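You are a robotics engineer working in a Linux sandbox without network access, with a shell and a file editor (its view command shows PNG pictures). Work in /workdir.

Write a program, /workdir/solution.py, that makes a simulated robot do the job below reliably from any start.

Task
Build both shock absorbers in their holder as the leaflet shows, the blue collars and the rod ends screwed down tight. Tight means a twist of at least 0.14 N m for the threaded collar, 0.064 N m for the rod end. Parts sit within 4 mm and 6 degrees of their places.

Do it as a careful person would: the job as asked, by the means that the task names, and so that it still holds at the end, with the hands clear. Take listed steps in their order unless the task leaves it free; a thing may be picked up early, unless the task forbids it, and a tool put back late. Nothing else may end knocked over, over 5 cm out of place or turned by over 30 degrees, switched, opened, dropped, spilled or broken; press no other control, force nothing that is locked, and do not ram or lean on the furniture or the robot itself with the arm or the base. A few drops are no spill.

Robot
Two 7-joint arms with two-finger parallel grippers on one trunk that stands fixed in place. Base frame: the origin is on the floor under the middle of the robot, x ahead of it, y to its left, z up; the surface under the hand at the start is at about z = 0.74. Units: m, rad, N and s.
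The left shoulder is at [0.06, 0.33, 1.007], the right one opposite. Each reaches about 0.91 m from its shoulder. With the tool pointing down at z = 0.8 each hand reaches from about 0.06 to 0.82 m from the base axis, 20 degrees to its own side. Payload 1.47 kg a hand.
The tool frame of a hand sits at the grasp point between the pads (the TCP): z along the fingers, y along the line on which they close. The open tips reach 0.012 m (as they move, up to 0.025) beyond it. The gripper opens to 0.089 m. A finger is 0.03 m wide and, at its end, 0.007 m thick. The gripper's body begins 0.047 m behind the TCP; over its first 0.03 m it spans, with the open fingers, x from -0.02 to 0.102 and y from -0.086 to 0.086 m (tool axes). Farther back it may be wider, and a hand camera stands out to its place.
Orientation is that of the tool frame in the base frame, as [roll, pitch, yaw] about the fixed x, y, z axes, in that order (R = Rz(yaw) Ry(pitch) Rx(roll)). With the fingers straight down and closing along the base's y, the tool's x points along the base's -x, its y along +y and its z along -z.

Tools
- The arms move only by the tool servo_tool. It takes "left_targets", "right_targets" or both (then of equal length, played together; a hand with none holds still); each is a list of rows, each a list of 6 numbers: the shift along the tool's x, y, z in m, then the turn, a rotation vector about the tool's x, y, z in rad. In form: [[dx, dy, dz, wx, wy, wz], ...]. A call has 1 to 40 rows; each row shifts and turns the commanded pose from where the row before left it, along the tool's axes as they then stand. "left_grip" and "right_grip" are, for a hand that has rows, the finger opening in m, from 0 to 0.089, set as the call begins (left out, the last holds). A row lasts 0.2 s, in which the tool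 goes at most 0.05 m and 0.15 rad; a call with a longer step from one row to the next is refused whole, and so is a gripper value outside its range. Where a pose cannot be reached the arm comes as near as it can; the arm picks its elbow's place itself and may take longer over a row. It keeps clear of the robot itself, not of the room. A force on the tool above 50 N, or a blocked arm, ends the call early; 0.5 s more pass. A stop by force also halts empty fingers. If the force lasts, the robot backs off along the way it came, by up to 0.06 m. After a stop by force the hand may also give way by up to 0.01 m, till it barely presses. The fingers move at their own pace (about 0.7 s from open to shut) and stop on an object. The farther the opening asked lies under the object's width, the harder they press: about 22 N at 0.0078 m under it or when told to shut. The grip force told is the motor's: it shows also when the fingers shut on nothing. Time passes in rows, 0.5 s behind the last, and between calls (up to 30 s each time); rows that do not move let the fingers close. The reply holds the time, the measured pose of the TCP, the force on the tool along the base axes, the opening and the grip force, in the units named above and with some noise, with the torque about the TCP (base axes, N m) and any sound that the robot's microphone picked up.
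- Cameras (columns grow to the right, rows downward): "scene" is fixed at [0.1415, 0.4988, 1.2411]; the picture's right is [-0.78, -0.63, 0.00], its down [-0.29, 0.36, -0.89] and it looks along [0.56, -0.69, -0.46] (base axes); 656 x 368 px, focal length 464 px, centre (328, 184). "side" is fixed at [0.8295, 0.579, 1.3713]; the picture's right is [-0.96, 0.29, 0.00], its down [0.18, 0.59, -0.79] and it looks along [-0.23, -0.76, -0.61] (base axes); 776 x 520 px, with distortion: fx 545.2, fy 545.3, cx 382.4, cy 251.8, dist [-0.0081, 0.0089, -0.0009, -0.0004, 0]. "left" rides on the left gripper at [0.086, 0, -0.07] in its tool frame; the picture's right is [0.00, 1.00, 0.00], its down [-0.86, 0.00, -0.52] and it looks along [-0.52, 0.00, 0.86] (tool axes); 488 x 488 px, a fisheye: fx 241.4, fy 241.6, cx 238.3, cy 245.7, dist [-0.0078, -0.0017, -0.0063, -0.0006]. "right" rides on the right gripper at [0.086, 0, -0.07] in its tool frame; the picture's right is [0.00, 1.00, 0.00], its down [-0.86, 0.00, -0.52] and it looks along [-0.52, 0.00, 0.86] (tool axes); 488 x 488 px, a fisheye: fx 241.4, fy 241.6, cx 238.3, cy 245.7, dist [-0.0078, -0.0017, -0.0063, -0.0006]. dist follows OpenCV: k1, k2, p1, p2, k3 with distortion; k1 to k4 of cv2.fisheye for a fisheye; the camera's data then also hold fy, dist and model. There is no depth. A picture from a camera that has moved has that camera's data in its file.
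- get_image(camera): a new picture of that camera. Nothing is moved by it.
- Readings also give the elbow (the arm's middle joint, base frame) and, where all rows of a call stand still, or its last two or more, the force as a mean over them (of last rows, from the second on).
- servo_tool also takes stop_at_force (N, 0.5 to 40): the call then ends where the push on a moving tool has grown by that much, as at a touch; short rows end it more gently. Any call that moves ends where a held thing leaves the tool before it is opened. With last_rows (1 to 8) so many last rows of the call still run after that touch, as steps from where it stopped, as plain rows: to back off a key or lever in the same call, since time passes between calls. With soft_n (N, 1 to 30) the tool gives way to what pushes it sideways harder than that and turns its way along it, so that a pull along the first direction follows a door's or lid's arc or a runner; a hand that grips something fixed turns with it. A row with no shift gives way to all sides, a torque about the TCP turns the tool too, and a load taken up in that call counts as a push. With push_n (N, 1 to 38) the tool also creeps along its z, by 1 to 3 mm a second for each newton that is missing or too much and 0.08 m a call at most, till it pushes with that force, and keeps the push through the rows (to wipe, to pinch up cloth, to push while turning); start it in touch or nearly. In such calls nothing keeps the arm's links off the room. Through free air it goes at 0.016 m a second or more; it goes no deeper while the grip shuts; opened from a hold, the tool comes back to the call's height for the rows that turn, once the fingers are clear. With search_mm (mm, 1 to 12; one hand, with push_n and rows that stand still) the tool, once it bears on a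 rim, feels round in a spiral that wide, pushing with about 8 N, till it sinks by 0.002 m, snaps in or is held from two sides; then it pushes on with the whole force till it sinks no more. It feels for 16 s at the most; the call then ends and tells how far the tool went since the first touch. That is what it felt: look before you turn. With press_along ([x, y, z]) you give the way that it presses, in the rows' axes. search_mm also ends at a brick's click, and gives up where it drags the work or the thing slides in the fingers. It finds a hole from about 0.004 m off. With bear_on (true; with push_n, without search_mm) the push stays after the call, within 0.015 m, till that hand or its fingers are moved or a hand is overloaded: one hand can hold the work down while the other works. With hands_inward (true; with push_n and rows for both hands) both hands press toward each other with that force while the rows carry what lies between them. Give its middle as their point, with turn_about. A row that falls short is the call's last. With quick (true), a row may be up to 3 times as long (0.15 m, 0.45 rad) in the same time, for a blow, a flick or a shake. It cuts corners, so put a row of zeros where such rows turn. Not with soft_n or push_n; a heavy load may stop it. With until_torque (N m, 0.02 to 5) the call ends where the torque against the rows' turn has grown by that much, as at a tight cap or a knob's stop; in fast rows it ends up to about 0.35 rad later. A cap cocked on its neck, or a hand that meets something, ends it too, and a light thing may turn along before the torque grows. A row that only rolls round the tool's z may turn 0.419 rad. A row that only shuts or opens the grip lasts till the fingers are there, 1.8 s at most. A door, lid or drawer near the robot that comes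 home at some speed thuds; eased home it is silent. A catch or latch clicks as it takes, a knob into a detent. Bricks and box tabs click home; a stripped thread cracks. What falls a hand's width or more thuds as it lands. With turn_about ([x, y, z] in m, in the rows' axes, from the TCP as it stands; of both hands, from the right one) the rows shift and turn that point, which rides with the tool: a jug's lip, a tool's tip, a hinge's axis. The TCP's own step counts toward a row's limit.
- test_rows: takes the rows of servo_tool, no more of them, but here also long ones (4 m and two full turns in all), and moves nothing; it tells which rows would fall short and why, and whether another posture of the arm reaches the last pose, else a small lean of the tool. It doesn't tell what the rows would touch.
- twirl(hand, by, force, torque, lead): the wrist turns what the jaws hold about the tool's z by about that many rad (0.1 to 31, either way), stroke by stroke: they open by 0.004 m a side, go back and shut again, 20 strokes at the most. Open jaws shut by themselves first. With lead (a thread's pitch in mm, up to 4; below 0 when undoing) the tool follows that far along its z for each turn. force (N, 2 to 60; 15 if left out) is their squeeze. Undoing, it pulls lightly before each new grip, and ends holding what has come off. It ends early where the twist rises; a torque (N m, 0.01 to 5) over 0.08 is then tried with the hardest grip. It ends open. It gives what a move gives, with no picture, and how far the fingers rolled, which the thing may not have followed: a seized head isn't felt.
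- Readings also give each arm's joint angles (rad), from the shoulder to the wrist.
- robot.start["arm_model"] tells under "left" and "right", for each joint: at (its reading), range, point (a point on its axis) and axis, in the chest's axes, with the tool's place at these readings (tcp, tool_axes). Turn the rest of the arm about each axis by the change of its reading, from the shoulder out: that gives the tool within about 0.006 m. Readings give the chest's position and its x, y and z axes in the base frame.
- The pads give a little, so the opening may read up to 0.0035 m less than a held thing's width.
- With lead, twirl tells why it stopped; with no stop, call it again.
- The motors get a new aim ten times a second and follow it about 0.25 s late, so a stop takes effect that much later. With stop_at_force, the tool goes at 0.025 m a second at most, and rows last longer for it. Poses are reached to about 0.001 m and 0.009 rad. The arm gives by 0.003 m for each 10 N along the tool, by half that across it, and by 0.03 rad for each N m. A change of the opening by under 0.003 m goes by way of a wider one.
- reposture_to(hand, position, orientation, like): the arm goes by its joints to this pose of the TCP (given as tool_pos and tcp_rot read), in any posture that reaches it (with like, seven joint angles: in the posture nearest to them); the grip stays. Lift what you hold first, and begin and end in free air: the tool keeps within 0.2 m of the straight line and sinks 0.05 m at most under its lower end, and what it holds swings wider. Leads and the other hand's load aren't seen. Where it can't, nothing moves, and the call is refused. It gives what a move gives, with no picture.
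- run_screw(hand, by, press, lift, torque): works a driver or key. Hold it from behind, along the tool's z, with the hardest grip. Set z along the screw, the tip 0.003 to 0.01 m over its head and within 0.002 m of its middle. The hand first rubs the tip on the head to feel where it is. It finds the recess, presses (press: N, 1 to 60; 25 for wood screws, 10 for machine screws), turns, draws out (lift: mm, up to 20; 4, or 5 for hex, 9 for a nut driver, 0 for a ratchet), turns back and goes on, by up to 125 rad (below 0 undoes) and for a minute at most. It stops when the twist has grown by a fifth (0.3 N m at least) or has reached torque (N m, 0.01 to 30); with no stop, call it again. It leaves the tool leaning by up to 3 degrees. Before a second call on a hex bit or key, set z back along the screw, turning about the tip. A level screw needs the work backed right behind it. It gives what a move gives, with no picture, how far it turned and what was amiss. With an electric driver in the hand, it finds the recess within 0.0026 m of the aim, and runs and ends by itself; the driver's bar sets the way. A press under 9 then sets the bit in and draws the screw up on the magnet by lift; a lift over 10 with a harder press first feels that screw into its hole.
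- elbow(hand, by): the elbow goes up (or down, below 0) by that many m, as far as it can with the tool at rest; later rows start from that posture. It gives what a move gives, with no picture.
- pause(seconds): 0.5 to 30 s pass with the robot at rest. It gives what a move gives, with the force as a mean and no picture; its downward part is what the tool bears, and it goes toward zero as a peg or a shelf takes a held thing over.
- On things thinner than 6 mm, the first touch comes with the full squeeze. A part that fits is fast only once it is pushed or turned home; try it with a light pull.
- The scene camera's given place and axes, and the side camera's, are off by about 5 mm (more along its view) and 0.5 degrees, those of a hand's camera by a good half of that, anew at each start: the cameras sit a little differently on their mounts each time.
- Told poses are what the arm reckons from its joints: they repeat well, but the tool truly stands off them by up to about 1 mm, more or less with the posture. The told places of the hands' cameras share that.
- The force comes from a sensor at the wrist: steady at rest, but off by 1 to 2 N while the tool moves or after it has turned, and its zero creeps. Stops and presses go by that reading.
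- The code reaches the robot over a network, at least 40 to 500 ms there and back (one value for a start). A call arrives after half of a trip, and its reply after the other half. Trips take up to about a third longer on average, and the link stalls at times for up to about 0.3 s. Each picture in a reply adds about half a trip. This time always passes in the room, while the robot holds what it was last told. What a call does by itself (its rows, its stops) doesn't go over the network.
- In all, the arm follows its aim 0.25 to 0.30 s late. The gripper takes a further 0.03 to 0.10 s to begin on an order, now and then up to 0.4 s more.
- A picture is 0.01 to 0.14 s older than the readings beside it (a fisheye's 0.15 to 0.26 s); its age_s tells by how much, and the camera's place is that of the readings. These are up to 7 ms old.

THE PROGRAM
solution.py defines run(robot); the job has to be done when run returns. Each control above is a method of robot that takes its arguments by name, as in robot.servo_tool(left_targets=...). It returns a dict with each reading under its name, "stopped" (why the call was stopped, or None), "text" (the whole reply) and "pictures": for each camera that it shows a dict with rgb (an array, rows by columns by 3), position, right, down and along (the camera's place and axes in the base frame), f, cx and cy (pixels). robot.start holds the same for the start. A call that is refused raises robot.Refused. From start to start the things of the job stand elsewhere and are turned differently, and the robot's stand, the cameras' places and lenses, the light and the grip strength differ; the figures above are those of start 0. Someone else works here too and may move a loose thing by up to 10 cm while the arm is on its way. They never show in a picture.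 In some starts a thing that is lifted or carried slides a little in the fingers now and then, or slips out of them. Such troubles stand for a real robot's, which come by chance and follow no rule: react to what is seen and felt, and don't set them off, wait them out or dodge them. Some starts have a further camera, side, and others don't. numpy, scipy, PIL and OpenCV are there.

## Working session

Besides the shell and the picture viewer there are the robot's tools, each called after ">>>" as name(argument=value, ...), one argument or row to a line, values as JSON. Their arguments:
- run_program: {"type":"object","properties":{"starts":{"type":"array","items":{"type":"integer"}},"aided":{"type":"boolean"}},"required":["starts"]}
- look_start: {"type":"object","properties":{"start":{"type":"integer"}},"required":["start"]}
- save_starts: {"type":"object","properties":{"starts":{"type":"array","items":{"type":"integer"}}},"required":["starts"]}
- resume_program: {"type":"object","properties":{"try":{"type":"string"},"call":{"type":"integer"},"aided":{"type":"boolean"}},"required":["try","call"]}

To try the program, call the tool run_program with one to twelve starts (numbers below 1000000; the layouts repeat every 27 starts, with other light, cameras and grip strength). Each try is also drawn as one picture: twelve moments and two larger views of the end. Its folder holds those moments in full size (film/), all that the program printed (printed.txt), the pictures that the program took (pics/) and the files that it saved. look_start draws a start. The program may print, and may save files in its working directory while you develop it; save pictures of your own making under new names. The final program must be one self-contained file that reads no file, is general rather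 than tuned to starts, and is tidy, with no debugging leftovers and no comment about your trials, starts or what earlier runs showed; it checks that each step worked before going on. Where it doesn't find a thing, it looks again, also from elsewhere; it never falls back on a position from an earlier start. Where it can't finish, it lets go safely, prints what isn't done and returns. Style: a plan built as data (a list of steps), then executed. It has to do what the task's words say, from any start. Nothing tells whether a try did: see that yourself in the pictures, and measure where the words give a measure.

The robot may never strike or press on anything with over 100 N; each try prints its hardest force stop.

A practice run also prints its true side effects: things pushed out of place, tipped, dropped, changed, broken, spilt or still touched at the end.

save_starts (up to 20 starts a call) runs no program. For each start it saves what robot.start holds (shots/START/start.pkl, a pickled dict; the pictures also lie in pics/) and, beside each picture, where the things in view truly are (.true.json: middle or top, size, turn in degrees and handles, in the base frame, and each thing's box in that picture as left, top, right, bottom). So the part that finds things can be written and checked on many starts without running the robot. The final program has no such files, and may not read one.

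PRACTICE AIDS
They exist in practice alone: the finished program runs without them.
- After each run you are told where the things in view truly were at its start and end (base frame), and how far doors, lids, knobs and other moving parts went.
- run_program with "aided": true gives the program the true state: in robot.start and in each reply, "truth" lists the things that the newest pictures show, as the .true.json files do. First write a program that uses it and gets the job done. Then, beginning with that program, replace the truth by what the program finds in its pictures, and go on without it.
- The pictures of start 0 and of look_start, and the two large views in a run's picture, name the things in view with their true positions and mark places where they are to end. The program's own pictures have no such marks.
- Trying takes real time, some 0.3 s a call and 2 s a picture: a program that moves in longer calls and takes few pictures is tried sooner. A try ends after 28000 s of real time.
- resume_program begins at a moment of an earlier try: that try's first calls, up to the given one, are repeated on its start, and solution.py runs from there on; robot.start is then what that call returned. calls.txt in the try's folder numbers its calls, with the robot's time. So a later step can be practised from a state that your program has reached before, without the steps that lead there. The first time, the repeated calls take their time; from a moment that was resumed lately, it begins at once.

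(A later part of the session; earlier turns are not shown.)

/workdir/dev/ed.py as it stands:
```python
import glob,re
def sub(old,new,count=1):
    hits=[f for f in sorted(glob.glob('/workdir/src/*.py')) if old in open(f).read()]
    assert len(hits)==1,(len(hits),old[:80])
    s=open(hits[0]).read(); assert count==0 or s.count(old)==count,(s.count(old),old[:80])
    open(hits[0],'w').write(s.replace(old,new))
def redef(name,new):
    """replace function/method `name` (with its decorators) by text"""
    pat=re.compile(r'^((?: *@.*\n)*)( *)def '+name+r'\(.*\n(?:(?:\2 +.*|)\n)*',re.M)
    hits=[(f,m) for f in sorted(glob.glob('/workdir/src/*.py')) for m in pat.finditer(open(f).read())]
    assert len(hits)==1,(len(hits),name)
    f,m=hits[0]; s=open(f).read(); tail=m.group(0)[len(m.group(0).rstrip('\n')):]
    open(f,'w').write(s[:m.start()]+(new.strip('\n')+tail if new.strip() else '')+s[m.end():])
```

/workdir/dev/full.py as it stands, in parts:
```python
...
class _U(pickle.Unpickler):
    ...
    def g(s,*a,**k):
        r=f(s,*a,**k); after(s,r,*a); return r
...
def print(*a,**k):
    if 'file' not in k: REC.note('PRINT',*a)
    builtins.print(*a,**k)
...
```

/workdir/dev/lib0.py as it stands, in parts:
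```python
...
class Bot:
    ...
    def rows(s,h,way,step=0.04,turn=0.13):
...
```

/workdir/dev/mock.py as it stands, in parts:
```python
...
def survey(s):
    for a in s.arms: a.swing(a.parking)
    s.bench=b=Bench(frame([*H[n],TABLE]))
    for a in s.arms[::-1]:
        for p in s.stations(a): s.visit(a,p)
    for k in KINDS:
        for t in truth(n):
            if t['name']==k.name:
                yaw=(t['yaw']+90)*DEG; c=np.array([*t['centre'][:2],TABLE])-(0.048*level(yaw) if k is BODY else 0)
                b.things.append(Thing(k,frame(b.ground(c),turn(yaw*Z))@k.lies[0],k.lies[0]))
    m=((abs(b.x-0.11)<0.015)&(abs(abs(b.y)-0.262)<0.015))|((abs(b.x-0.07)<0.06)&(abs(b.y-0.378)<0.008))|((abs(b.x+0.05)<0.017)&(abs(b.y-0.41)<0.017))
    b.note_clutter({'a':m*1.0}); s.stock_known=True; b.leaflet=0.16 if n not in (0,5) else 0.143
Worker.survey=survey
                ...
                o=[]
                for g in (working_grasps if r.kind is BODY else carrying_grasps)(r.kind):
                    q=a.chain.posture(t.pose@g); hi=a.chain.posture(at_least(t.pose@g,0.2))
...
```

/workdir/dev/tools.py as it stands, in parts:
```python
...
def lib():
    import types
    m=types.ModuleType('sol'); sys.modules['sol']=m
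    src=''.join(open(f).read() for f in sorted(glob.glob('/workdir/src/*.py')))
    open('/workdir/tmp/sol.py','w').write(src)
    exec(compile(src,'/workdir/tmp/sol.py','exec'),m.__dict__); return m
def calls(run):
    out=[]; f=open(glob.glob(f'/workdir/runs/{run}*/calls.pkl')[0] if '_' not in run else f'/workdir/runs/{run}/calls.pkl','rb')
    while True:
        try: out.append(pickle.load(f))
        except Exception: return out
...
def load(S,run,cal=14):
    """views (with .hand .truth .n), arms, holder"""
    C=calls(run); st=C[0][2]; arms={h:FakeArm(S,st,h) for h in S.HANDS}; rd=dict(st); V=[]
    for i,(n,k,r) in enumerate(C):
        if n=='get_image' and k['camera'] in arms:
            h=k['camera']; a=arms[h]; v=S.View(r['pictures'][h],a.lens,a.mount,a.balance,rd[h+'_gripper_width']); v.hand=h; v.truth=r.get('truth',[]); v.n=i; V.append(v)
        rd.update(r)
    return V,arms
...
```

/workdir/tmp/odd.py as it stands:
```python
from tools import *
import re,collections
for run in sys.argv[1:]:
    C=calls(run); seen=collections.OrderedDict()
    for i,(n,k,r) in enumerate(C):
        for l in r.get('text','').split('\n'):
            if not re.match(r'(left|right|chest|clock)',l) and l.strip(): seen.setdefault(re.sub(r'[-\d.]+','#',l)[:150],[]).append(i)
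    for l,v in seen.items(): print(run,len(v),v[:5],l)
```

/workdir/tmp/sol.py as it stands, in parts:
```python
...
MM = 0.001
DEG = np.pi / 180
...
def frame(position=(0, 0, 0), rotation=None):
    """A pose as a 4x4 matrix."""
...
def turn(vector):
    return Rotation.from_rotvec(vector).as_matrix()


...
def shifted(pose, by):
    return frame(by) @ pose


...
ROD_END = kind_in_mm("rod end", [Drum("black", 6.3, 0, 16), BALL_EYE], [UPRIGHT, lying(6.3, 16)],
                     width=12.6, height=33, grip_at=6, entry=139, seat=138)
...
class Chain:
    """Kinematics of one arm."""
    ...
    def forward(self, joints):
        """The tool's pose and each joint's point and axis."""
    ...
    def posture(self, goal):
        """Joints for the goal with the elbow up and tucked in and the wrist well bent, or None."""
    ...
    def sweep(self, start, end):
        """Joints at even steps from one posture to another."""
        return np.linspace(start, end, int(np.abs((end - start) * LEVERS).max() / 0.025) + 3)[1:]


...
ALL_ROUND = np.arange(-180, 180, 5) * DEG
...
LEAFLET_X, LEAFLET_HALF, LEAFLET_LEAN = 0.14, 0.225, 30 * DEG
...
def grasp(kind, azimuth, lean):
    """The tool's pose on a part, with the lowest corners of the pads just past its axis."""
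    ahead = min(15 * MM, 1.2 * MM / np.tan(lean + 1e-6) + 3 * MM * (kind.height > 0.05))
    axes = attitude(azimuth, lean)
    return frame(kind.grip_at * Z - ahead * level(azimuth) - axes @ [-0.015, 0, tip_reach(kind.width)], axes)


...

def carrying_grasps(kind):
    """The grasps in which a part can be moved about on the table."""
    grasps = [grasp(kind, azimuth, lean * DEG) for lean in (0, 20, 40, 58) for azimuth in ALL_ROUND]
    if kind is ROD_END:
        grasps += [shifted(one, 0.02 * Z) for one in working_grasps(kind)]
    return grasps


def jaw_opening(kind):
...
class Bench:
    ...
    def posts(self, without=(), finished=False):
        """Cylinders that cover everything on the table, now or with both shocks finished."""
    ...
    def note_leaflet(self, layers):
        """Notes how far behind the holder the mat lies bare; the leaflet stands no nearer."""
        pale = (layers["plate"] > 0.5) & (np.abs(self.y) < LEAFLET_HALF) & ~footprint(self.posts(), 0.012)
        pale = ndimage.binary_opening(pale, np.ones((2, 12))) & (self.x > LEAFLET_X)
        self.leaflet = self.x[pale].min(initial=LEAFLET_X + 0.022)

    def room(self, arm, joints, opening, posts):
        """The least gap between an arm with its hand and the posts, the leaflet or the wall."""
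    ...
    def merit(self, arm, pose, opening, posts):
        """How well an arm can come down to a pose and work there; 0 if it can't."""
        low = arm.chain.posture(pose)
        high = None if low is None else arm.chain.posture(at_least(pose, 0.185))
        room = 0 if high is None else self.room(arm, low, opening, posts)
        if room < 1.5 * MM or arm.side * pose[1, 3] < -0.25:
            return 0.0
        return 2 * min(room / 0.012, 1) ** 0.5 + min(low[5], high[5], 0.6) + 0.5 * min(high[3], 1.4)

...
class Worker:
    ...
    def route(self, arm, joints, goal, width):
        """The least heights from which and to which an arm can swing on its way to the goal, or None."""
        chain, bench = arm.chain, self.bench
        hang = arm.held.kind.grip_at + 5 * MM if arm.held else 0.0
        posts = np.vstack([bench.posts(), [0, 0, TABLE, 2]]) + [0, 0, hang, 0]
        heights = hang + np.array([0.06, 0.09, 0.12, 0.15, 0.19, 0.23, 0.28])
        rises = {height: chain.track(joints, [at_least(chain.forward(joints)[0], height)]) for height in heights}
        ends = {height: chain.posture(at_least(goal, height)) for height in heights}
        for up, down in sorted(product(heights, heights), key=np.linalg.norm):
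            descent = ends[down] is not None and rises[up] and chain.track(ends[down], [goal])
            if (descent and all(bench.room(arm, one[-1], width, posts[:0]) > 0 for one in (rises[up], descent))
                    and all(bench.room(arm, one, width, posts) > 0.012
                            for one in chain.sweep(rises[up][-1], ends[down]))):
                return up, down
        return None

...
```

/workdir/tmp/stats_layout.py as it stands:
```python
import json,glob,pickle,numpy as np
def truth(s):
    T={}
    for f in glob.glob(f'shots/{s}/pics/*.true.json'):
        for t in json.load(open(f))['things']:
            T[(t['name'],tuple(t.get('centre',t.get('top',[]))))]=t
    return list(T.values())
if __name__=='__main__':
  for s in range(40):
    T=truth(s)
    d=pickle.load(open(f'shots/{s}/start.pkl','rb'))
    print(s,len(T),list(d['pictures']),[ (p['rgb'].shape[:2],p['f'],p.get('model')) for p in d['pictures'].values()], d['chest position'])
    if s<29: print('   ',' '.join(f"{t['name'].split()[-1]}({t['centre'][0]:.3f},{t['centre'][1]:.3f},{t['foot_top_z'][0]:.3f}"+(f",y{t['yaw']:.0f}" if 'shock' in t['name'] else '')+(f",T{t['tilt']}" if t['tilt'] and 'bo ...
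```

```bash
cd /workdir && cat > tmp/e.py <<'EOF'
from ed import *
redef('carrying_grasps','''
def carrying_grasps(kind):
    """The grasps in which a part can be moved about on the table."""
    grasps = [grasp(kind, azimuth, lean * DEG) for lean in (0, 20, 40, 52) for azimuth in ALL_ROUND]
    if kind is ROD_END:
        grasps += [shifted(one, 0.019 * Z) for one in grasps[:len(ALL_ROUND)]]
    return grasps
''')
sub("+ [0, 0, hang, 0]\n        heights","+ [0, 0, hang + 0.012, 0.012]\n        heights")
sub('''                    and all(bench.room(arm, one, width, posts) > 0.012
                            for one in chain.sweep(rises[up][-1], ends[down]))):''','''                    and all(bench.room(arm, one, width, posts) > 0 for one in chain.sweep(rises[up][-1], ends[down]))):''')
sub("room = 0 if high is None else self.room(arm, low, opening, posts)","room = 0 if high is None else min(self.room(arm, low, opening, posts), self.room(arm, high, opening, posts[:0]))")
sub("initial=LEAFLET_X + 0.022)","initial=LEAFLET_X + 0.02) + 4 * MM")
EOF
./py tmp/e.py; sed -i 's/b.leaflet=0.16 if n not in (0,5) else 0.143/b.leaflet=0.164 if n not in (0,5) else 0.147/' dev/mock.py; ./py - <<'EOF'
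from tools import *
H=pickle.load(open('tmp/holders.pkl','rb'))
for n in range(27):
    d=pickle.load(open(f'shots/{n}/start.pkl','rb')); p=d['pictures']['scene']; im=p['rgb'].astype(float); g=(im[...,1]-im[...,0])/(im.sum(2)+9)
    def val(P):
        q=(P-p['position'])@np.array([p['right'],p['down'],p['along']]).T; u=(q[:,:2]/q[:,2:]*p['f']+[p['cx'],p['cy']]).round().astype(int)
        return g[np.clip(u[:,1],0,len(g)-1),np.clip(u[:,0],0,g.shape[1]-1)].mean()
    G=lambda x,y:np.array([[x+a,y+b,0.745] for a in np.linspace(-.02,.02,5) for b in np.linspace(-.075,.075,15)])
    best=min((val(G(x,y))-0.5*val(G(x,y+.15)[::15]+[0,.02,0])-.5*val(G(x,y-.15)[14::15]-[0,.04,0]),x,y) for x in (0.58,0.63,0.68) for y in (-0.01,-0.06,-0.11,-0.16,-0.21))
    if best[1:]!=tuple(H[n]): print(n,H[n],best); H[n]=best[1:]
pickle.dump(H,open('tmp/holders.pkl','wb')); print(d['arm_model']['right']['range'])
EOF
./mockall | grep -v True
```

```text
1 (0.63, -0.06) (np.float64(-0.05600375541761209), 0.68, -0.21)
5 (0.63, -0.06) (np.float64(-0.13597667217067358), 0.58, -0.11)
6 (0.63, -0.16) (np.float64(-0.03816369690927032), 0.58, -0.11)
7 (0.63, -0.16) (np.float64(-0.10202005008142351), 0.58, -0.16)
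9 (0.63, -0.06) (np.float64(-0.07821064321275793), 0.58, -0.11)
10 (0.63, -0.11) (np.float64(-0.04456846214964348), 0.63, -0.16)
11 (0.63, -0.06) (np.float64(-0.07955926553668086), 0.68, -0.16)
17 (0.63, -0.06) (np.float64(-0.059783597746497066), 0.63, -0.01)
19 (0.63, -0.06) (np.float64(-0.09636042645658774), 0.68, -0.11)
21 (0.63, -0.06) (np.float64(-0.04474890027462004), 0.63, -0.16)
[[-3.05433, 3.05433], [-2.02458, 2.05949], [-3.05433, 3.05433], [-0.05236, 3.15905], [-3.05433, 3.05433], [-1.65806, 3.10669], [-3.05433, 3.05433]]
stand the left body: the left hand has no clear way
   [0.621 0.073 0.762] left -1 [(6, 6, 233, 1), (6, 6, 214, 1), (6, 6, 196, 1)]
   [0.621 0.073 0.762] right -1 [(6, 6, 238, 1), (6, 6, 233, 1), (6, 6, 214, 1), (6, 6, 196, 1)]
1 False t130 cpu5 wall0.159 look over the be spr spa end
fit the right collar: there is no room to grip the threaded collar
   [ 0.874 -0.351  0.744] left 0 []
   [ 0.874 -0.351  0.744] right 0 [(-16, -16, -16, 1), (-17, -17, -17, 1), (-19, -19, -19, 1), (-25, -25, -25, 1)]
5 False t255 cpu15 wall0.083 tighten the left spr col r-5..-100
start the right rod end: there is no room to grip the rod end
   [ 0.758 -0.124  0.756] left 0 [(-22, -22, -20, 1), (-22, -22, -22, 1), (-23, -23, -19, 1), (-23, -23, -23, 1)]
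   [ 0.758 -0.124  0.756] right 0 [(-21, -21, -21, 1), (-21, -21, -21, 1), (-22, -22, -22, 1), (-23, -23, -23, 1)]
7 False t620 cpu26 wall0.109 fit the right bu spr spr spa spa r-10..-115 r170..45
stand the left body: there is no room to grip the shock body
   [0.629 0.086 0.762] left 4 [(6, 6, 139, 1), (6, 6, 120, 1), (6, 6, 102, 1)]
   [0.629 0.086 0.762] right 4 [(6, 6, 143, 1), (6, 6, 139, 1), (6, 6, 120, 1), (6, 6, 102, 1)]
   [ 0.624 -0.195  0.762] left 0 [(-3, -3, 125, 0), (-4, -4, 149, 1), (-4, -4, 144, 1)]
   [ 0.624 -0.195  0.762] right 0 [(-3, -3, 125, 1), (-3, -3, 107, 1)]
9 False t238 cpu29 wall0.062 look over the be col sto end* cup* cup* cup* cup* cup* cup* cup*
look over the bench: the right hand has no clear way
17 False t10 cpu0 wall-0.041 look over the be
start the left rod end: there is no room to grip the rod end
   [ 0.643 -0.125  0.76 ] left 0 [(-8, -8, 132, 1), (-8, -8, 130, 1), (-10, -10, 132, 1), (-10, -10, 130, 1)]
   [ 0.643 -0.125  0.76 ] right 0 [(-3, -3, 125, 1), (-4, -4, 126, 1), (-4, -4, 125, 1), (-5, -5, 127, 1)]
   [ 0.642 -0.396  0.756] left 0 []
   [ 0.642 -0.396  0.756] right 0 [(70, 70, 91, 1), (70, 70, 81, 1), (69, 69, 91, 1), (69, 69, 81, 1)]
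21 False t488 cpu29 wall0.061 look over the be spr r-15..-85 r140..45
```

```bash
cd /workdir && ./py - <<'EOF'
import pickle
H={n:(0.63,-0.06) for n in range(27)}; H[0]=(0.68,-0.11)
for n in (2,10,21): H[n]=(0.63,-0.11)
for n in (6,7,8,16): H[n]=(0.63,-0.16)
pickle.dump(H,open('tmp/holders.pkl','wb'))
EOF
./py dev/mock.py 5 11 19 21 26 | uniq | cut -c1-170; ./mk dev/full.py
```

```text
5 True t614 cpu17 wall0.026 fit the right co spr col end r-5..-75 r135..55
11 True t630 cpu18 wall0.031 take the hands a spr end r-5..-75 r135..55 end*
start the right rod end: there is no room to grip the rod end
   [ 0.812 -0.307  0.756] left 0 []
   [ 0.812 -0.307  0.756] right 0 [(3, 3, 3, 1), (1, 1, 1, 1), (0, 0, 0, 1), (-1, -1, -1, 1)]
19 False t588 cpu19 wall0.034 fit the right co spr spa end r-5..-75 r135..55
21 True t591 cpu17 wall0.011 look over the be spr end r-10..-85 r140..50
26 True t560 cpu13 wall0.013 look over the be spr r-5..-75 r135..55
```

>>> run_program(
  starts=[7,9,10,12,17,19,21,22],
  aided=true,
)

```text
start 7: the program ran to its end; ended at 1180 s after 670 calls; force stops 0; side effects: none; picture: runs/026_start7/film.png
truly, at the start (base frame, m): shock body middle [0.683, 0.006, 0.762], turned -106.0 degrees; preload spacer middle [0.532, -0.198, 0.744], turned -126.0 degrees; bump stop middle [0.802, 0.179, 0.746], turned 154.0 degrees; coil spring middle [0.478, -0.123, 0.777], turned -53.0 degrees; spring cup middle [0.705, -0.166, 0.746], turned -99.0 degrees; shock body middle [0.567, -0.333, 0.762], turned -86.0 degrees; preload spacer middle [0.725, -0.072, 0.744], turned 38.0 degrees; bump stop middle [0.683, -0.348, 0.746], turned -137.0 degrees; coil spring middle [0.542, -0.088, 0.777], turned -135.0 degrees; spring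 cup middle [0.683, -0.231, 0.746], turned -161.0 degrees; threaded collar middle [0.54, 0.152, 0.744], turned 115.0 degrees; rod end middle [0.542, 0.071, 0.756], turned -40.0 degrees; threaded collar middle [0.751, -0.491, 0.744], turned -143.0 degrees; rod end middle [0.758, -0.124, 0.756], turned 153.0 degrees; shock rest middle [0.553, -0.334, 0.752], turned -86.0 degrees; shock rest middle [0.669, 0.01, 0.752], turned -106.0 degrees
truly, at the end (base frame, m): shock body middle [0.63, -0.202, 0.812], turned 91.0 degrees; preload spacer middle [0.63, -0.202, 0.784], turned -138.0 degrees; bump stop middle [0.63, -0.117, 0.839], turned 122.0 degrees; coil spring middle [0.425, -0.084, 0.755], turned -125.0 degrees; spring cup middle [0.553, -0.062, 0.746], turned 94.0 degrees; shock body middle [0.63, -0.118, 0.812], turned 87.0 degrees; preload spacer middle [0.63, -0.118, 0.784], turned 24.0 degrees; bump stop middle [0.629, -0.202, 0.839], turned 87.0 degrees; coil spring middle [0.63, -0.119, 0.826], turned -61.0 degrees; spring cup middle [0.683, -0.231, 0.746], turned -161.0 degrees; threaded collar middle [0.63, -0.118, 0.776], turned 160.0 degrees; rod end middle [0.542, 0.071, 0.756], turned -40.0 degrees; threaded collar middle [0.63, -0.202, 0.776], turned 53.0 degrees; rod end middle [0.448, -0.218, 0.756], turned -93.0 degrees; narrow foam wheel middle [0.565, 0.355, 0.765], turned 0.0 degrees; post collar middle [0.525, 0.305, 0.744], turned -90.0 degrees
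fit the right coil spring: the coil spring is no longer where it was
fit the right coil spring: the coil spring has slipped out of the left hand
fit the right coil spring: the fingers met something beside the coil spring
fit the right coil spring: the fingers met something beside the coil spring
fit the right coil spring: the fingers met something beside the coil spring
fit the right coil spring: the fingers met something beside the coil spring
Not done: fit the right coil spring; fit the left spring cup; fit the right spring cup; start the left rod end; tighten the left rod end; start the right rod end; tighten the right rod end; take the hands away

start 9: the program ran to its end; ended at 843 s after 456 calls; force stops 0; side effects: none; picture: runs/026_start9/film.png
truly, at the start (base frame, m): shock body middle [0.629, 0.086, 0.762], turned -86.0 degrees; preload spacer middle [0.711, 0.01, 0.744], turned 122.0 degrees; bump stop middle [0.824, 0.236, 0.746], turned -49.0 degrees; coil spring middle [0.506, 0.173, 0.777], turned -90.0 degrees; spring cup middle [0.47, -0.014, 0.746], turned -23.0 degrees; shock body middle [0.624, -0.195, 0.762], turned -90.0 degrees; preload spacer middle [0.598, -0.376, 0.744], turned -55.0 degrees; bump stop middle [0.547, -0.146, 0.746], turned 44.0 degrees; coil spring middle [0.737, -0.054, 0.777], turned 49.0 degrees; spring cup middle [0.486, -0.142, 0.746], turned -35.0 degrees; threaded collar middle [0.535, -0.079, 0.744], turned 102.0 degrees; rod end middle [0.61, 0.222, 0.756], turned -86.0 degrees; threaded collar middle [0.567, -0.016, 0.744], turned -172.0 degrees; rod end middle [0.494, -0.25, 0.756], turned -155.0 degrees; speed controller middle [0.58, 0.35, 0.75], turned -90.0 degrees; shock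 rest middle [0.615, 0.085, 0.752], turned -86.0 degrees
truly, at the end (base frame, m): shock body middle [0.63, -0.102, 0.812], turned 85.0 degrees; preload spacer middle [0.63, -0.017, 0.784], turned 107.0 degrees; bump stop middle [0.63, -0.018, 0.839], turned -93.0 degrees; coil spring middle [0.631, -0.018, 0.826], turned -30.0 degrees; spring cup middle [0.47, -0.014, 0.746], turned -23.0 degrees; shock body middle [0.63, -0.018, 0.812], turned 85.0 degrees; preload spacer middle [0.63, -0.103, 0.784], turned 96.0 degrees; bump stop middle [0.63, -0.102, 0.839], turned -61.0 degrees; coil spring middle [0.63, -0.103, 0.826], turned -132.0 degrees; spring cup middle [0.486, -0.142, 0.746], turned -35.0 degrees; threaded collar middle [0.63, -0.102, 0.776], turned 85.0 degrees; rod end middle [0.61, 0.222, 0.756], turned -86.0 degrees; threaded collar middle [0.63, -0.018, 0.776], turned 63.0 degrees; rod end middle [0.494, -0.25, 0.756], turned -155.0 degrees; shock rest middle [0.615, 0.084, 0.752], turned -85.0 degrees; shock rest middle [0.61, -0.195, 0.752], turned -90.0 degrees
fit the right preload spacer: the right hand did not get there: stopped in row 31 (right hand): the arm was blocked (forearm on something outside); the commanded pose is now the measured one
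fit the left spring cup: the spring cup is no longer where it was
fit the left spring cup: the spring cup is no longer where it was
fit the left spring cup: the spring cup is no longer where it was
fit the left spring cup: the spring cup is no longer where it was
fit the left spring cup: the spring cup is no longer where it was
fit the left spring cup: the spring cup is no longer where it was
Not done: fit the left spring cup; fit the right spring cup; start the left rod end; tighten the left rod end; start the right rod end; tighten the right rod end; take the hands away

start 10: the program ran to its end; ended at 840 s after 445 calls; force stops 0; side effects: none; picture: runs/026_start10/film.png
truly, at the start (base frame, m): shock body middle [0.618, 0.017, 0.762], turned -98.0 degrees; preload spacer middle [0.669, 0.215, 0.744], turned -99.0 degrees; bump stop middle [0.488, 0.072, 0.746], turned -128.0 degrees; coil spring middle [0.743, -0.065, 0.777], turned 83.0 degrees; spring cup middle [0.493, 0.198, 0.746], turned 98.0 degrees; shock body middle [0.605, -0.222, 0.762], turned -86.0 degrees; preload spacer middle [0.45, -0.289, 0.744], turned -125.0 degrees; bump stop middle [0.494, -0.12, 0.746], turned -66.0 degrees; coil spring middle [0.715, -0.466, 0.777], turned -96.0 degrees; spring cup middle [0.669, -0.307, 0.746], turned -75.0 degrees; threaded collar middle [0.732, -0.231, 0.744], turned -69.0 degrees; rod end middle [0.679, 0.131, 0.756], turned -161.0 degrees; threaded collar middle [0.572, -0.162, 0.744], turned -44.0 degrees; rod end middle [0.609, -0.308, 0.756], turned 178.0 degrees; shock rest middle [0.604, 0.019, 0.752], turned -98.0 degrees; shock rest middle [0.591, -0.223, 0.752], turned -86.0 degrees
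truly, at the end (base frame, m): shock body middle [0.63, -0.152, 0.812], turned 88.0 degrees; preload spacer middle [0.63, -0.068, 0.784], turned -98.0 degrees; bump stop middle [0.63, -0.068, 0.839], turned -68.0 degrees; coil spring middle [0.631, -0.069, 0.826], turned 159.0 degrees; spring cup middle [0.493, 0.198, 0.746], turned 98.0 degrees; shock body middle [0.63, -0.068, 0.812], turned 85.0 degrees; preload spacer middle [0.63, -0.153, 0.784], turned 84.0 degrees; bump stop middle [0.63, -0.153, 0.839], turned 50.0 degrees; coil spring middle [0.715, -0.466, 0.777], turned -96.0 degrees; spring cup middle [0.669, -0.307, 0.746], turned -75.0 degrees; threaded collar middle [0.63, -0.152, 0.776], turned -55.0 degrees; rod end middle [0.55, 0.13, 0.756], turned -29.0 degrees; threaded collar middle [0.63, -0.068, 0.776], turned -61.0 degrees; rod end middle [0.609, -0.308, 0.756], turned 178.0 degrees; peg block middle [0.74, -0.372, 0.746], turned -90.0 degrees; post collar middle [0.525, 0.355, 0.744], turned -90.0 degrees
fit the right coil spring: the coil spring is no longer where it was
fit the right coil spring: the coil spring is no longer where it was
fit the right coil spring: the coil spring is no longer where it was
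fit the right coil spring: the coil spring is no longer where it was
fit the right coil spring: the coil spring is no longer where it was
fit the right coil spring: the coil spring is no longer where it was
Not done: fit the right coil spring; fit the left spring cup; fit the right spring cup; start the left rod end; tighten the left rod end; start the right rod end; tighten the right rod end; take the hands away

start 12: the program ran to its end; ended at 1142 s after 601 calls; force stops 1, the hardest at 50 N; side effects: none; picture: runs/026_start12/film.png
truly, at the start (base frame, m): shock body middle [0.514, 0.072, 0.762], turned -96.0 degrees; preload spacer middle [0.536, 0.208, 0.744], turned -177.0 degrees; bump stop middle [0.533, 0.131, 0.746], turned 84.0 degrees; coil spring middle [0.633, 0.197, 0.777], turned -6.0 degrees; spring cup middle [0.541, -0.118, 0.746], turned -36.0 degrees; shock body middle [0.57, -0.18, 0.762], turned -87.0 degrees; preload spacer middle [0.662, -0.273, 0.744], turned -113.0 degrees; bump stop middle [0.668, -0.193, 0.746], turned 14.0 degrees; coil spring middle [0.701, 0.0, 0.777], turned 147.0 degrees; spring cup middle [0.697, -0.094, 0.746], turned 110.0 degrees; threaded collar middle [0.664, 0.281, 0.744], turned 86.0 degrees; rod end middle [0.611, 0.243, 0.756], turned -130.0 degrees; threaded collar middle [0.591, -0.361, 0.744], turned 54.0 degrees; rod end middle [0.604, -0.074, 0.76], turned -175.0 degrees; shock rest middle [0.5, 0.073, 0.752], turned -96.0 degrees; shock rest middle [0.556, -0.18, 0.752], turned -87.0 degrees
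truly, at the end (base frame, m): shock body middle [0.63, -0.102, 0.812], turned 86.0 degrees; preload spacer middle [0.63, -0.017, 0.784], turned -179.0 degrees; bump stop middle [0.63, -0.018, 0.839], turned 84.0 degrees; coil spring middle [0.631, -0.019, 0.826], turned 8.0 degrees; spring cup middle [0.541, -0.118, 0.746], turned -36.0 degrees; shock body middle [0.63, -0.018, 0.812], turned 86.0 degrees; preload spacer middle [0.63, -0.102, 0.784], turned -98.0 degrees; bump stop middle [0.63, -0.102, 0.839], turned -121.0 degrees; coil spring middle [0.344, -0.044, 0.756], turned 133.0 degrees; spring cup middle [0.697, -0.094, 0.746], turned 110.0 degrees; threaded collar middle [0.63, -0.018, 0.776], turned 83.0 degrees; rod end middle [0.611, 0.243, 0.756], turned -130.0 degrees; threaded collar middle [0.63, -0.102, 0.776], turned -129.0 degrees; rod end middle [0.53, -0.019, 0.756], turned -23.0 degrees; shock rest middle [0.5, 0.073, 0.752], turned -96.0 degrees; post collar middle [0.525, 0.405, 0.744], turned -90.0 degrees
stand the right body: the shock body lies differently
stand the right body: the shock body lies differently
stand the right body: the body did not go into its socket
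fit the right collar: the right hand did not get there: stopped in row 30 (right hand): the arm was blocked (forearm on something outside); the commanded pose is now the measured one
fit the right coil spring: the coil spring is no longer where it was
fit the right coil spring: the coil spring has slipped out of the left hand
fit the right coil spring: the fingers met something beside the coil spring
fit the right coil spring: the fingers met something beside the coil spring
fit the right coil spring: the fingers met something beside the coil spring
fit the right coil spring: the fingers met something beside the coil spring
Not done: fit the right coil spring; fit the left spring cup; fit the right spring cup; start the left rod end; tighten the left rod end; start the right rod end; tighten the right rod end; take the hands away

start 17: the program ran to its end; ended at 835 s after 413 calls; force stops 1, the hardest at 50 N; side effects: none; picture: runs/026_start17/film.png
truly, at the start (base frame, m): shock body middle [0.56, 0.092, 0.762], turned -88.0 degrees; preload spacer middle [0.827, 0.282, 0.744], turned 42.0 degrees; bump stop middle [0.679, 0.073, 0.746], turned -27.0 degrees; coil spring middle [0.717, 0.281, 0.777], turned 78.0 degrees; spring cup middle [0.568, 0.003, 0.746], turned 145.0 degrees; shock body middle [0.627, -0.187, 0.762], turned -90.0 degrees; preload spacer middle [0.442, -0.218, 0.744], turned -35.0 degrees; bump stop middle [0.537, -0.14, 0.746], turned 89.0 degrees; coil spring middle [0.681, 0.118, 0.777], turned -15.0 degrees; spring cup middle [0.614, -0.267, 0.746], turned 177.0 degrees; threaded collar middle [0.681, 0.205, 0.744], turned 126.0 degrees; rod end middle [0.446, 0.073, 0.756], turned 148.0 degrees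; threaded collar middle [0.719, -0.103, 0.744], turned 101.0 degrees; rod end middle [0.495, -0.12, 0.756], turned 121.0 degrees; shock rest middle [0.613, -0.187, 0.752], turned -90.0 degrees; racing car chassis middle [0.626, 0.66, 0.792], turned -90.0 degrees
truly, at the end (base frame, m): shock body middle [0.63, -0.102, 0.812], turned 85.0 degrees; preload spacer middle [0.63, -0.018, 0.784], turned 13.0 degrees; bump stop middle [0.63, -0.017, 0.839], turned 32.0 degrees; coil spring middle [0.63, -0.016, 0.826], turned 62.0 degrees; spring cup middle [0.568, 0.003, 0.746], turned 145.0 degrees; shock body middle [0.63, -0.017, 0.812], turned 86.0 degrees; preload spacer middle [0.63, -0.102, 0.784], turned 101.0 degrees; bump stop middle [0.63, -0.101, 0.839], turned 29.0 degrees; coil spring middle [0.631, -0.101, 0.826], turned -14.0 degrees; spring cup middle [0.614, -0.267, 0.746], turned 177.0 degrees; threaded collar middle [0.63, -0.017, 0.776], turned 80.0 degrees; rod end middle [0.446, 0.073, 0.756], turned 148.0 degrees; threaded collar middle [0.63, -0.102, 0.776], turned 81.0 degrees; rod end middle [0.495, -0.12, 0.756], turned 121.0 degrees; shock rest middle [0.546, 0.091, 0.752], turned -87.0 degrees; shock rest middle [0.613, -0.187, 0.752], turned -90.0 degrees
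fit the left spring cup: the spring cup lies differently
fit the left spring cup: there is no room to grip the spring cup
fit the left spring cup: there is no room to grip the spring cup
fit the left spring cup: there is no room to grip the spring cup
fit the left spring cup: there is no room to grip the spring cup
fit the left spring cup: there is no room to grip the spring cup
Not done: fit the left spring cup; fit the right spring cup; start the left rod end; tighten the left rod end; start the right rod end; tighten the right rod end; take the hands away

start 19: the program ran to its end; ended at 126 s after 59 calls; force stops 0; side effects: coilover spacer is still touched; picture: runs/026_start19/film.png
truly, at the start (base frame, m): shock body middle [0.656, 0.059, 0.762], turned -97.0 degrees; preload spacer middle [0.518, -0.079, 0.744], turned -54.0 degrees; bump stop middle [0.665, 0.239, 0.746], turned -100.0 degrees; coil spring middle [0.72, -0.145, 0.777], turned -83.0 degrees; spring cup middle [0.491, 0.261, 0.746], turned 121.0 degrees; shock body middle [0.62, -0.206, 0.762], turned -111.0 degrees; preload spacer middle [0.701, -0.047, 0.744], turned -164.0 degrees; bump stop middle [0.452, -0.075, 0.746], turned -68.0 degrees; coil spring middle [0.458, -0.311, 0.777], turned 53.0 degrees; spring cup middle [0.757, -0.236, 0.746], turned 49.0 degrees; threaded collar middle [0.584, 0.202, 0.744], turned 115.0 degrees; rod end middle [0.74, 0.011, 0.756], turned 166.0 degrees; threaded collar middle [0.445, -0.182, 0.744], turned 157.0 degrees; rod end middle [0.812, -0.307, 0.756], turned -176.0 degrees; shock rest middle [0.607, -0.201, 0.752], turned -111.0 degrees; shock rest middle [0.642, 0.06, 0.752], turned -97.0 degrees
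truly, at the end (base frame, m): shock body middle [0.656, 0.059, 0.762], turned -97.0 degrees; preload spacer middle [0.518, -0.079, 0.744], turned -54.0 degrees; bump stop middle [0.665, 0.239, 0.746], turned -100.0 degrees; coil spring middle [0.429, 0.021, 0.777], turned 112.0 degrees; spring cup middle [0.491, 0.261, 0.746], turned 121.0 degrees; shock body middle [0.62, -0.206, 0.762], turned -111.0 degrees; preload spacer middle [0.548, -0.004, 0.914], turned -53.0 degrees; bump stop middle [0.452, -0.075, 0.746], turned -68.0 degrees; coil spring middle [0.458, -0.311, 0.777], turned 53.0 degrees; spring cup middle [0.757, -0.236, 0.746], turned 49.0 degrees; threaded collar middle [0.584, 0.202, 0.744], turned 115.0 degrees; rod end middle [0.74, 0.011, 0.756], turned 166.0 degrees; threaded collar middle [0.445, -0.182, 0.744], turned 157.0 degrees; rod end middle [0.812, -0.307, 0.756], turned -176.0 degrees; shock rest middle [0.642, 0.06, 0.752], turned -97.0 degrees; shock rest middle [0.607, -0.201, 0.752], turned -111.0 degrees
make room: the right hand did not get there: stopped in row 22 (right hand): the arm was blocked (forearm on something outside); the commanded pose is now the measured one
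recovering: the right hand has no clear way
make room: the right hand has no clear way
recovering: the right hand has no clear way
make room: the right hand has no clear way
recovering: the right hand has no clear way
make room: the right hand has no clear way
recovering: the right hand has no clear way
make room: the right hand has no clear way
recovering: the right hand has no clear way
make room: the right hand has no clear way
recovering: the right hand has no clear way
Not done: make room; stand the left body; stand the right body; fit the left collar; tighten the left collar; fit the right collar; tighten the right collar; fit the left preload spacer; fit the right preload spacer; fit the left bump stop; fit the right bump stop; fit the left coil spring; fit the right coil spring; fit the left spring cup; fit the right spring cup; start the left rod end; tighten the left rod end; start the right rod end; tighten the right rod end; take the hands away

start 21: the program ran to its end; ended at 1006 s after 483 calls; force stops 0; side effects: none; picture: runs/026_start21/film.png
truly, at the start (base frame, m): shock body middle [0.632, 0.011, 0.762], turned -65.0 degrees; preload spacer middle [0.465, -0.024, 0.744], turned 119.0 degrees; bump stop middle [0.559, -0.065, 0.746], turned -32.0 degrees; coil spring middle [0.573, 0.214, 0.777], turned -142.0 degrees; spring cup middle [0.505, -0.118, 0.746], turned 118.0 degrees; shock body middle [0.643, -0.233, 0.762], turned -81.0 degrees; preload spacer middle [0.727, -0.115, 0.744], turned -41.0 degrees; bump stop middle [0.619, -0.467, 0.746], turned 2.0 degrees; coil spring middle [0.711, -0.175, 0.777], turned 178.0 degrees; spring cup middle [0.534, -0.267, 0.746], turned 84.0 degrees; threaded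 collar middle [0.735, -0.023, 0.744], turned 92.0 degrees; rod end middle [0.643, -0.125, 0.76], turned 142.0 degrees; threaded collar middle [0.54, -0.444, 0.744], turned 27.0 degrees; rod end middle [0.642, -0.396, 0.756], turned 68.0 degrees; shock rest middle [0.62, 0.005, 0.752], turned -65.0 degrees; shock rest middle [0.63, -0.235, 0.752], turned -81.0 degrees
truly, at the end (base frame, m): shock body middle [0.63, -0.151, 0.812], turned 86.0 degrees; preload spacer middle [0.631, -0.067, 0.784], turned 179.0 degrees; bump stop middle [0.63, -0.067, 0.839], turned -137.0 degrees; coil spring middle [0.631, -0.067, 0.826], turned -117.0 degrees; spring cup middle [0.505, -0.118, 0.746], turned 118.0 degrees; shock body middle [0.63, -0.067, 0.812], turned 86.0 degrees; preload spacer middle [0.63, -0.151, 0.784], turned -55.0 degrees; bump stop middle [0.63, -0.151, 0.839], turned -178.0 degrees; coil spring middle [0.63, -0.151, 0.826], turned 0.0 degrees; spring cup middle [0.534, -0.267, 0.746], turned 84.0 degrees; threaded collar middle [0.63, -0.067, 0.776], turned 70.0 degrees; rod end middle [0.552, 0.089, 0.756], turned 65.0 degrees; threaded collar middle [0.63, -0.151, 0.776], turned -127.0 degrees; rod end middle [0.642, -0.396, 0.756], turned 68.0 degrees; shock rest middle [0.619, 0.006, 0.752], turned -66.0 degrees; shock rest middle [0.63, -0.234, 0.752], turned -82.0 degrees
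fit the right collar: the right hand did not get there: stopped in row 1 (right hand): the arm was blocked (forearm on something outside); the commanded pose is now the measured one
fit the left preload spacer: the preload spacer sits badly in the fingers
fit the left spring cup: the spring cup is no longer where it was
fit the left spring cup: the spring cup is no longer where it was
fit the left spring cup: the spring cup is no longer where it was
fit the left spring cup: the spring cup is no longer where it was
fit the left spring cup: the spring cup is no longer where it was
fit the left spring cup: the spring cup is no longer where it was
Not done: fit the left spring cup; fit the right spring cup; start the left rod end; tighten the left rod end; start the right rod end; tighten the right rod end; take the hands away

start 22: the program ran to its end; ended at 534 s after 242 calls; force stops 0; side effects: none; picture: runs/026_start22/film.png
truly, at the start (base frame, m): shock body middle [0.635, 0.116, 0.762], turned -70.0 degrees; preload spacer middle [0.56, 0.019, 0.744], turned 164.0 degrees; bump stop middle [0.612, 0.186, 0.746], turned 91.0 degrees; coil spring middle [0.756, 0.069, 0.777], turned 136.0 degrees; spring cup middle [0.666, 0.237, 0.746], turned 36.0 degrees; shock body middle [0.686, -0.189, 0.762], turned -97.0 degrees; preload spacer middle [0.678, 0.019, 0.744], turned -168.0 degrees; bump stop middle [0.593, -0.276, 0.746], turned 156.0 degrees; coil spring middle [0.75, 0.01, 0.777], turned -55.0 degrees; spring cup middle [0.436, -0.29, 0.746], turned 78.0 degrees; threaded collar middle [0.432, 0.012, 0.744], turned 92.0 degrees; rod end middle [0.456, 0.152, 0.756], turned 104.0 degrees; threaded collar middle [0.511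, -0.054, 0.744], turned 53.0 degrees; rod end middle [0.711, -0.108, 0.756], turned -47.0 degrees; speed controller middle [0.58, 0.35, 0.75], turned -90.0 degrees; shock rest middle [0.622, 0.112, 0.752], turned -70.0 degrees
truly, at the end (base frame, m): shock body middle [0.63, -0.102, 0.812], turned 89.0 degrees; preload spacer middle [0.56, 0.019, 0.744], turned 164.0 degrees; bump stop middle [0.612, 0.186, 0.746], turned 91.0 degrees; coil spring middle [0.756, 0.069, 0.777], turned 136.0 degrees; spring cup middle [0.666, 0.237, 0.746], turned 36.0 degrees; shock body middle [0.63, -0.018, 0.812], turned 85.0 degrees; preload spacer middle [0.678, 0.019, 0.744], turned -168.0 degrees; bump stop middle [0.593, -0.276, 0.746], turned 156.0 degrees; coil spring middle [0.45, -0.139, 0.777], turned 129.0 degrees; spring cup middle [0.436, -0.29, 0.746], turned 78.0 degrees; threaded collar middle [0.63, -0.018, 0.776], turned 163.0 degrees; rod end middle [0.456, 0.152, 0.756], turned 104.0 degrees; threaded collar middle [0.57, -0.102, 0.744], turned 50.0 degrees; rod end middle [0.529, -0.24, 0.756], turned 98.0 degrees; shock rest middle [0.622, 0.112, 0.752], turned -69.0 degrees; shock rest middle [0.672, -0.187, 0.752], turned -97.0 degrees
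make room: the right hand did not get there: stopped in row 32 (right hand): the arm was blocked (forearm on something outside); the commanded pose is now the measured one
fit the right collar: the threaded collar is no longer where it was
fit the right collar: there is no room to grip the threaded collar
fit the right collar: there is no room to grip the threaded collar
fit the right collar: there is no room to grip the threaded collar
fit the right collar: there is no room to grip the threaded collar
fit the right collar: there is no room to grip the threaded collar
Not done: fit the right collar; tighten the right collar; fit the left preload spacer; fit the right preload spacer; fit the left bump stop; fit the right bump stop; fit the left coil spring; fit the right coil spring; fit the left spring cup; fit the right spring cup; start the left rod end; tighten the left rod end; start the right rod end; tighten the right rod end; take the hands away
```

```bash
cd /workdir; grep -h REFUSED runs/026_*/calls.log | sed 's/^[0-9]* //' | sed 's/[0-9.]\+/#/g' | sort | uniq -c | cut -c1-250; for s in 9 12 19 21 22; do N=$(grep -n 'forearm' runs/026_start$s/calls.log | head -1| cut -d: -f1); W=130 ./lg 026_start$s $((N-3)) $((N)); echo; done; ./py tmp/odd.py $(cd runs; ls -d 026*) | grep -v "as much as\|taken\|torque grew\|so far" | cut -c1-150
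```

```text
     35 reposture_to REFUSED it found no way there; nothing moved
321 r n=1 grip=0.0 p[597.3,-371.3,769.8] az-105.2 l40.1 F[0.0,0.1,0.2] w33.6/20.6
322 r n=2 p[597.2,-370.9,806.3] az-105.3 l40.0 F[0.0,-0.1,-0.5] w33.6/20.1
323 reposture_to REFUSED it found no way there; nothing moved
324 r n=40 p[591.3,-166.5,859.2] az22.9 l20.0 F[-1.5,-0.1,-0.6] w33.6/20.4 STOP row 31: the arm was blocked (forearm on something 

254 r n=1 grip=0.0 p[591.4,-356.4,769.5] az-104.8 l40.4 F[0.2,0.1,-0.1] w34.8/27.6
255 r n=2 p[591.2,-355.9,805.9] az-104.8 l40.4 F[0.1,-0.1,-0.4] w34.8/27.9
256 reposture_to REFUSED it found no way there; nothing moved
257 r n=40 p[584.4,-165.4,853.3] az19.7 l18.7 F[-1.9,-1.5,-1.2] w34.8/27.7 STOP row 30: the arm was blocked (forearm on something 

54 r n=1 grip=0.0 p[695.8,-44.6,769.9] az-29.7 l39.9 F[0.1,0.1,0.2] w34.0/28.3
55 r n=4 p[695.1,-44.4,865.9] az-29.7 l39.9 F[-0.2,-0.2,0.1] w34.0/28.2
56 reposture_to REFUSED it found no way there; nothing moved
57 r n=23 p[553.1,-7.8,829.0] az81.3 l32.9 F[-0.1,0.0,0.1] w34.0/28.0 STOP row 22: the arm was blocked (forearm on something outsi

236 reposture_to REFUSED it found no way there; nothing moved
237 r n=40 p[612.5,-194.4,903.5] az61.3 l34.9 F[-0.3,-0.5,-0.8] w34.7/24.9
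238 r n=4 p[620.0,-178.0,926.3] az75.3 l39.6 F[-0.2,-0.7,-0.5] w34.7/24.9 
239 r n=1 p[620.4,-177.2,926.9] az75.6 l39.5 F[-0.4,-0.6,-0.5] w34.7/25.2 STOP row 1: the arm was blocked (forearm on something ou

58 r n=1 grip=0.0 p[706.4,-104.6,774.9] az-55.4 l39.9 F[-0.8,0.2,-0.5] w12.9/27.3
59 r n=4 p[706.0,-105.2,870.3] az-55.4 l39.9 F[-0.6,0.7,-0.5] w12.9/28.0
60 reposture_to REFUSED it found no way there; nothing moved
61 r n=40 p[554.7,-219.7,844.2] az54.5 l21.0 F[-0.4,-0.6,0.0] w12.9/27.4 STOP row 32: the arm was blocked (forearm on something ou

026_start12 1 [254] the right forearm leant on something, up to # N
026_start12 1 [254] stopped in row # (right hand): the arm was blocked (forearm on something outside); the commanded pose is now the measured one
026_start12 1 [426] stopped in row # (right hand): the force on the tool passed its limit at # N (the readings are from after the stop); the commanded
026_start12 1 [565] stopped in row # (left hand): the held thing left the tool; the commanded pose is now the measured one
026_start17 1 [186] stopped in row # (right hand): the force on the tool passed its limit at # N (the readings are from after the stop); the commanded
026_start19 3 [56, 57, 58] the right forearm leant on something, up to # N
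026_start19 2 [56, 57] stopped in row # (right hand): the arm was blocked (forearm on something outside); the commanded pose is now the measured one
026_start21 4 [234, 235, 236, 237] the right forearm leant on something, up to # N
026_start21 1 [235] stopped in row # (right hand): the arm was blocked (forearm on something outside); the commanded pose is now the measured one
026_start21 1 [236] stopped in row # (right hand): the arm was blocked; the commanded pose is now the measured one
026_start22 1 [59] the right forearm leant on something, up to # N
026_start22 1 [59] stopped in row # (right hand): the arm was blocked (forearm on something outside); the commanded pose is now the measured one
026_start7 1 [628] stopped in row # (left hand): the held thing left the tool; the commanded pose is now the measured one
026_start9 1 [319] the right forearm leant on something, up to # N
026_start9 1 [319] stopped in row # (right hand): the arm was blocked (forearm on something outside); the commanded pose is now the measured one
```

```bash
cd /workdir && cat > tmp/t1.py <<'EOF'
from tools import *
import os
S=lib(); rows=[]
for run in sorted(os.listdir('runs')):
    if not run.startswith('026'): continue
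    C=calls(run); L=[l for l in open(f'runs/{run}/calls.log') if l[0].isdigit()]; ch={h:S.Chain(C[0][2],h) for h in S.HANDS}
    i=0; rd=C[0][2]; ref=False
    for j,l in enumerate(L):
        if 'REFUSED' in l: ref=True; continue
        i+=1; n,k,r=C[i]
        if n=='reposture_to' or ref:
            h=k.get('hand') or ('left' if 'left_targets' in k else 'right'); c=ch[h]; q0=np.array(rd[h+'_joint angles'])
            if ref:
                p=c.forward(q0)[0]; R=list(k[h+'_targets']); ii=i
                while len(C[ii][1][h+'_targets'])==40 and not C[ii][2]['stopped'] and h+'_targets' in C[ii+1][1]: ii+=1; R+=C[ii][1][h+'_targets']
                for w in R: p=p@S.frame(w[:3],S.turn(w[3:]))
                q1=c.posture(p)
            else: q1=np.array(k['like'])
            if q1 is not None:
                P=np.array([c.forward(q)[0][:3,3] for q in np.linspace(q0,q1,21)]); line=np.linspace(P[0],P[-1],21)
                o=[x for x in S.HANDS if x!=h][0]
                rows.append((ref,run[9:],l.split()[0],h[0],round(min(P[0,2],P[-1,2])-P[:,2].min(),3),round(np.linalg.norm(P-line,axis=1).max(),3),round(P[:,2].min(),3),round(np.linalg.norm(P-rd[o+'_tool_pos'],axis=1).min(),2),round(np.abs(q1-q0).max(),2), 0 if ref else round(np.abs(q1-r[h+'_joint angles']).max(),2), 0 if ref else round(r['clock']-rd['clock'],1)))
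            ref=False
        if 'clock' in r: rd=r
print('ref run n hand sink dev minz other dq')
for r in rows:
    if r[0]: print(*r[1:9])
ok=[r for r in rows if not r[0]]; print(len(ok))
for k,sg in ((4,-1),(5,-1),(7,1),(9,-1)): print(*[' '.join(map(str,r[1:]))+' |' for r in sorted(ok,key=lambda r:sg*r[k])[:3]])
EOF
./py tmp/t1.py
```

```text
ref run n hand sink dev minz other dq
10 45 r 0.072 0.115 0.871 0.45 4.21
10 86 l 0.069 0.113 0.883 0.38 2.91
10 119 r 0.067 0.107 0.882 0.39 2.8
10 327 r 0.001 0.058 0.804 0.58 4.62
10 380 l 0.0 0.052 0.854 0.33 3.54
12 81 l 0.068 0.115 0.882 0.42 2.93
12 118 r 0.068 0.107 0.883 0.39 2.83
12 257 r 0.007 0.055 0.799 0.56 3.94
12 523 r 0.027 0.063 0.897 0.51 3.7
12 570 l 0.018 0.066 0.865 0.32 3.87
17 70 l 0.069 0.116 0.88 0.42 2.92
17 100 r 0.068 0.107 0.883 0.39 2.82
19 57 r 0.024 0.049 0.812 0.44 3.61
21 81 l 0.071 0.114 0.881 0.38 2.91
21 98 l 0.072 0.125 0.852 0.4 3.03
21 111 r 0.085 0.138 0.867 0.41 2.58
21 237 r 0.004 0.05 0.802 0.6 4.33
21 335 l 0.005 0.057 0.832 0.41 3.64
21 348 l 0.014 0.057 0.851 0.41 3.59
21 406 r 0.035 0.056 0.861 0.59 3.91
22 47 r 0.067 0.127 0.843 0.41 4.32
22 61 r 0.032 0.056 0.832 0.59 3.86
22 88 l 0.067 0.114 0.883 0.42 2.91
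22 118 r 0.068 0.107 0.882 0.39 2.83
7 70 r 0.054 0.103 0.817 0.61 4.25
7 96 l 0.065 0.103 0.886 0.35 2.87
7 127 r 0.041 0.106 0.929 0.4 2.51
7 323 r 0.0 0.065 0.806 0.65 3.88
7 582 r 0.05 0.066 0.927 0.59 3.71
7 603 l 0.0 0.045 0.854 0.37 3.53
9 46 r 0.015 0.12 0.867 0.45 4.29
9 72 l 0.068 0.113 0.883 0.42 2.93
9 104 r 0.07 0.11 0.88 0.39 2.85
9 122 l 0.0 0.058 0.806 0.44 3.63
9 324 r 0.006 0.053 0.8 0.56 3.9
453
7 333 r 0.047 0.076 0.872 0.63 1.33 0.07 3.4 | 7 114 l 0.033 0.054 0.887 0.43 1.88 0.03 3.3 | 21 450 l 0.031 0.063 0.899 0.29 3.12 0.05 4.6 |
21 380 l 0.0 0.129 0.803 0.4 2.01 0.01 3.6 | 9 222 l 0.0 0.124 0.921 0.37 1.61 0.01 3.0 | 10 37 r 0.0 0.119 0.863 0.57 1.97 0.04 3.2 |
10 84 r 0.0 0.017 0.968 0.13 1.43 0.0 2.5 | 10 117 l 0.0 0.023 0.968 0.13 1.47 0.01 2.5 | 12 79 r 0.0 0.017 0.968 0.13 1.41 0.01 2.6 |
7 19 r 0.005 0.03 0.865 0.6 3.49 0.14 5.2 | 21 44 r 0.0 0.013 0.853 0.56 3.53 0.09 5.0 | 7 22 l 0.0 0.033 0.92 0.44 0.88 0.09 2.0 |
```

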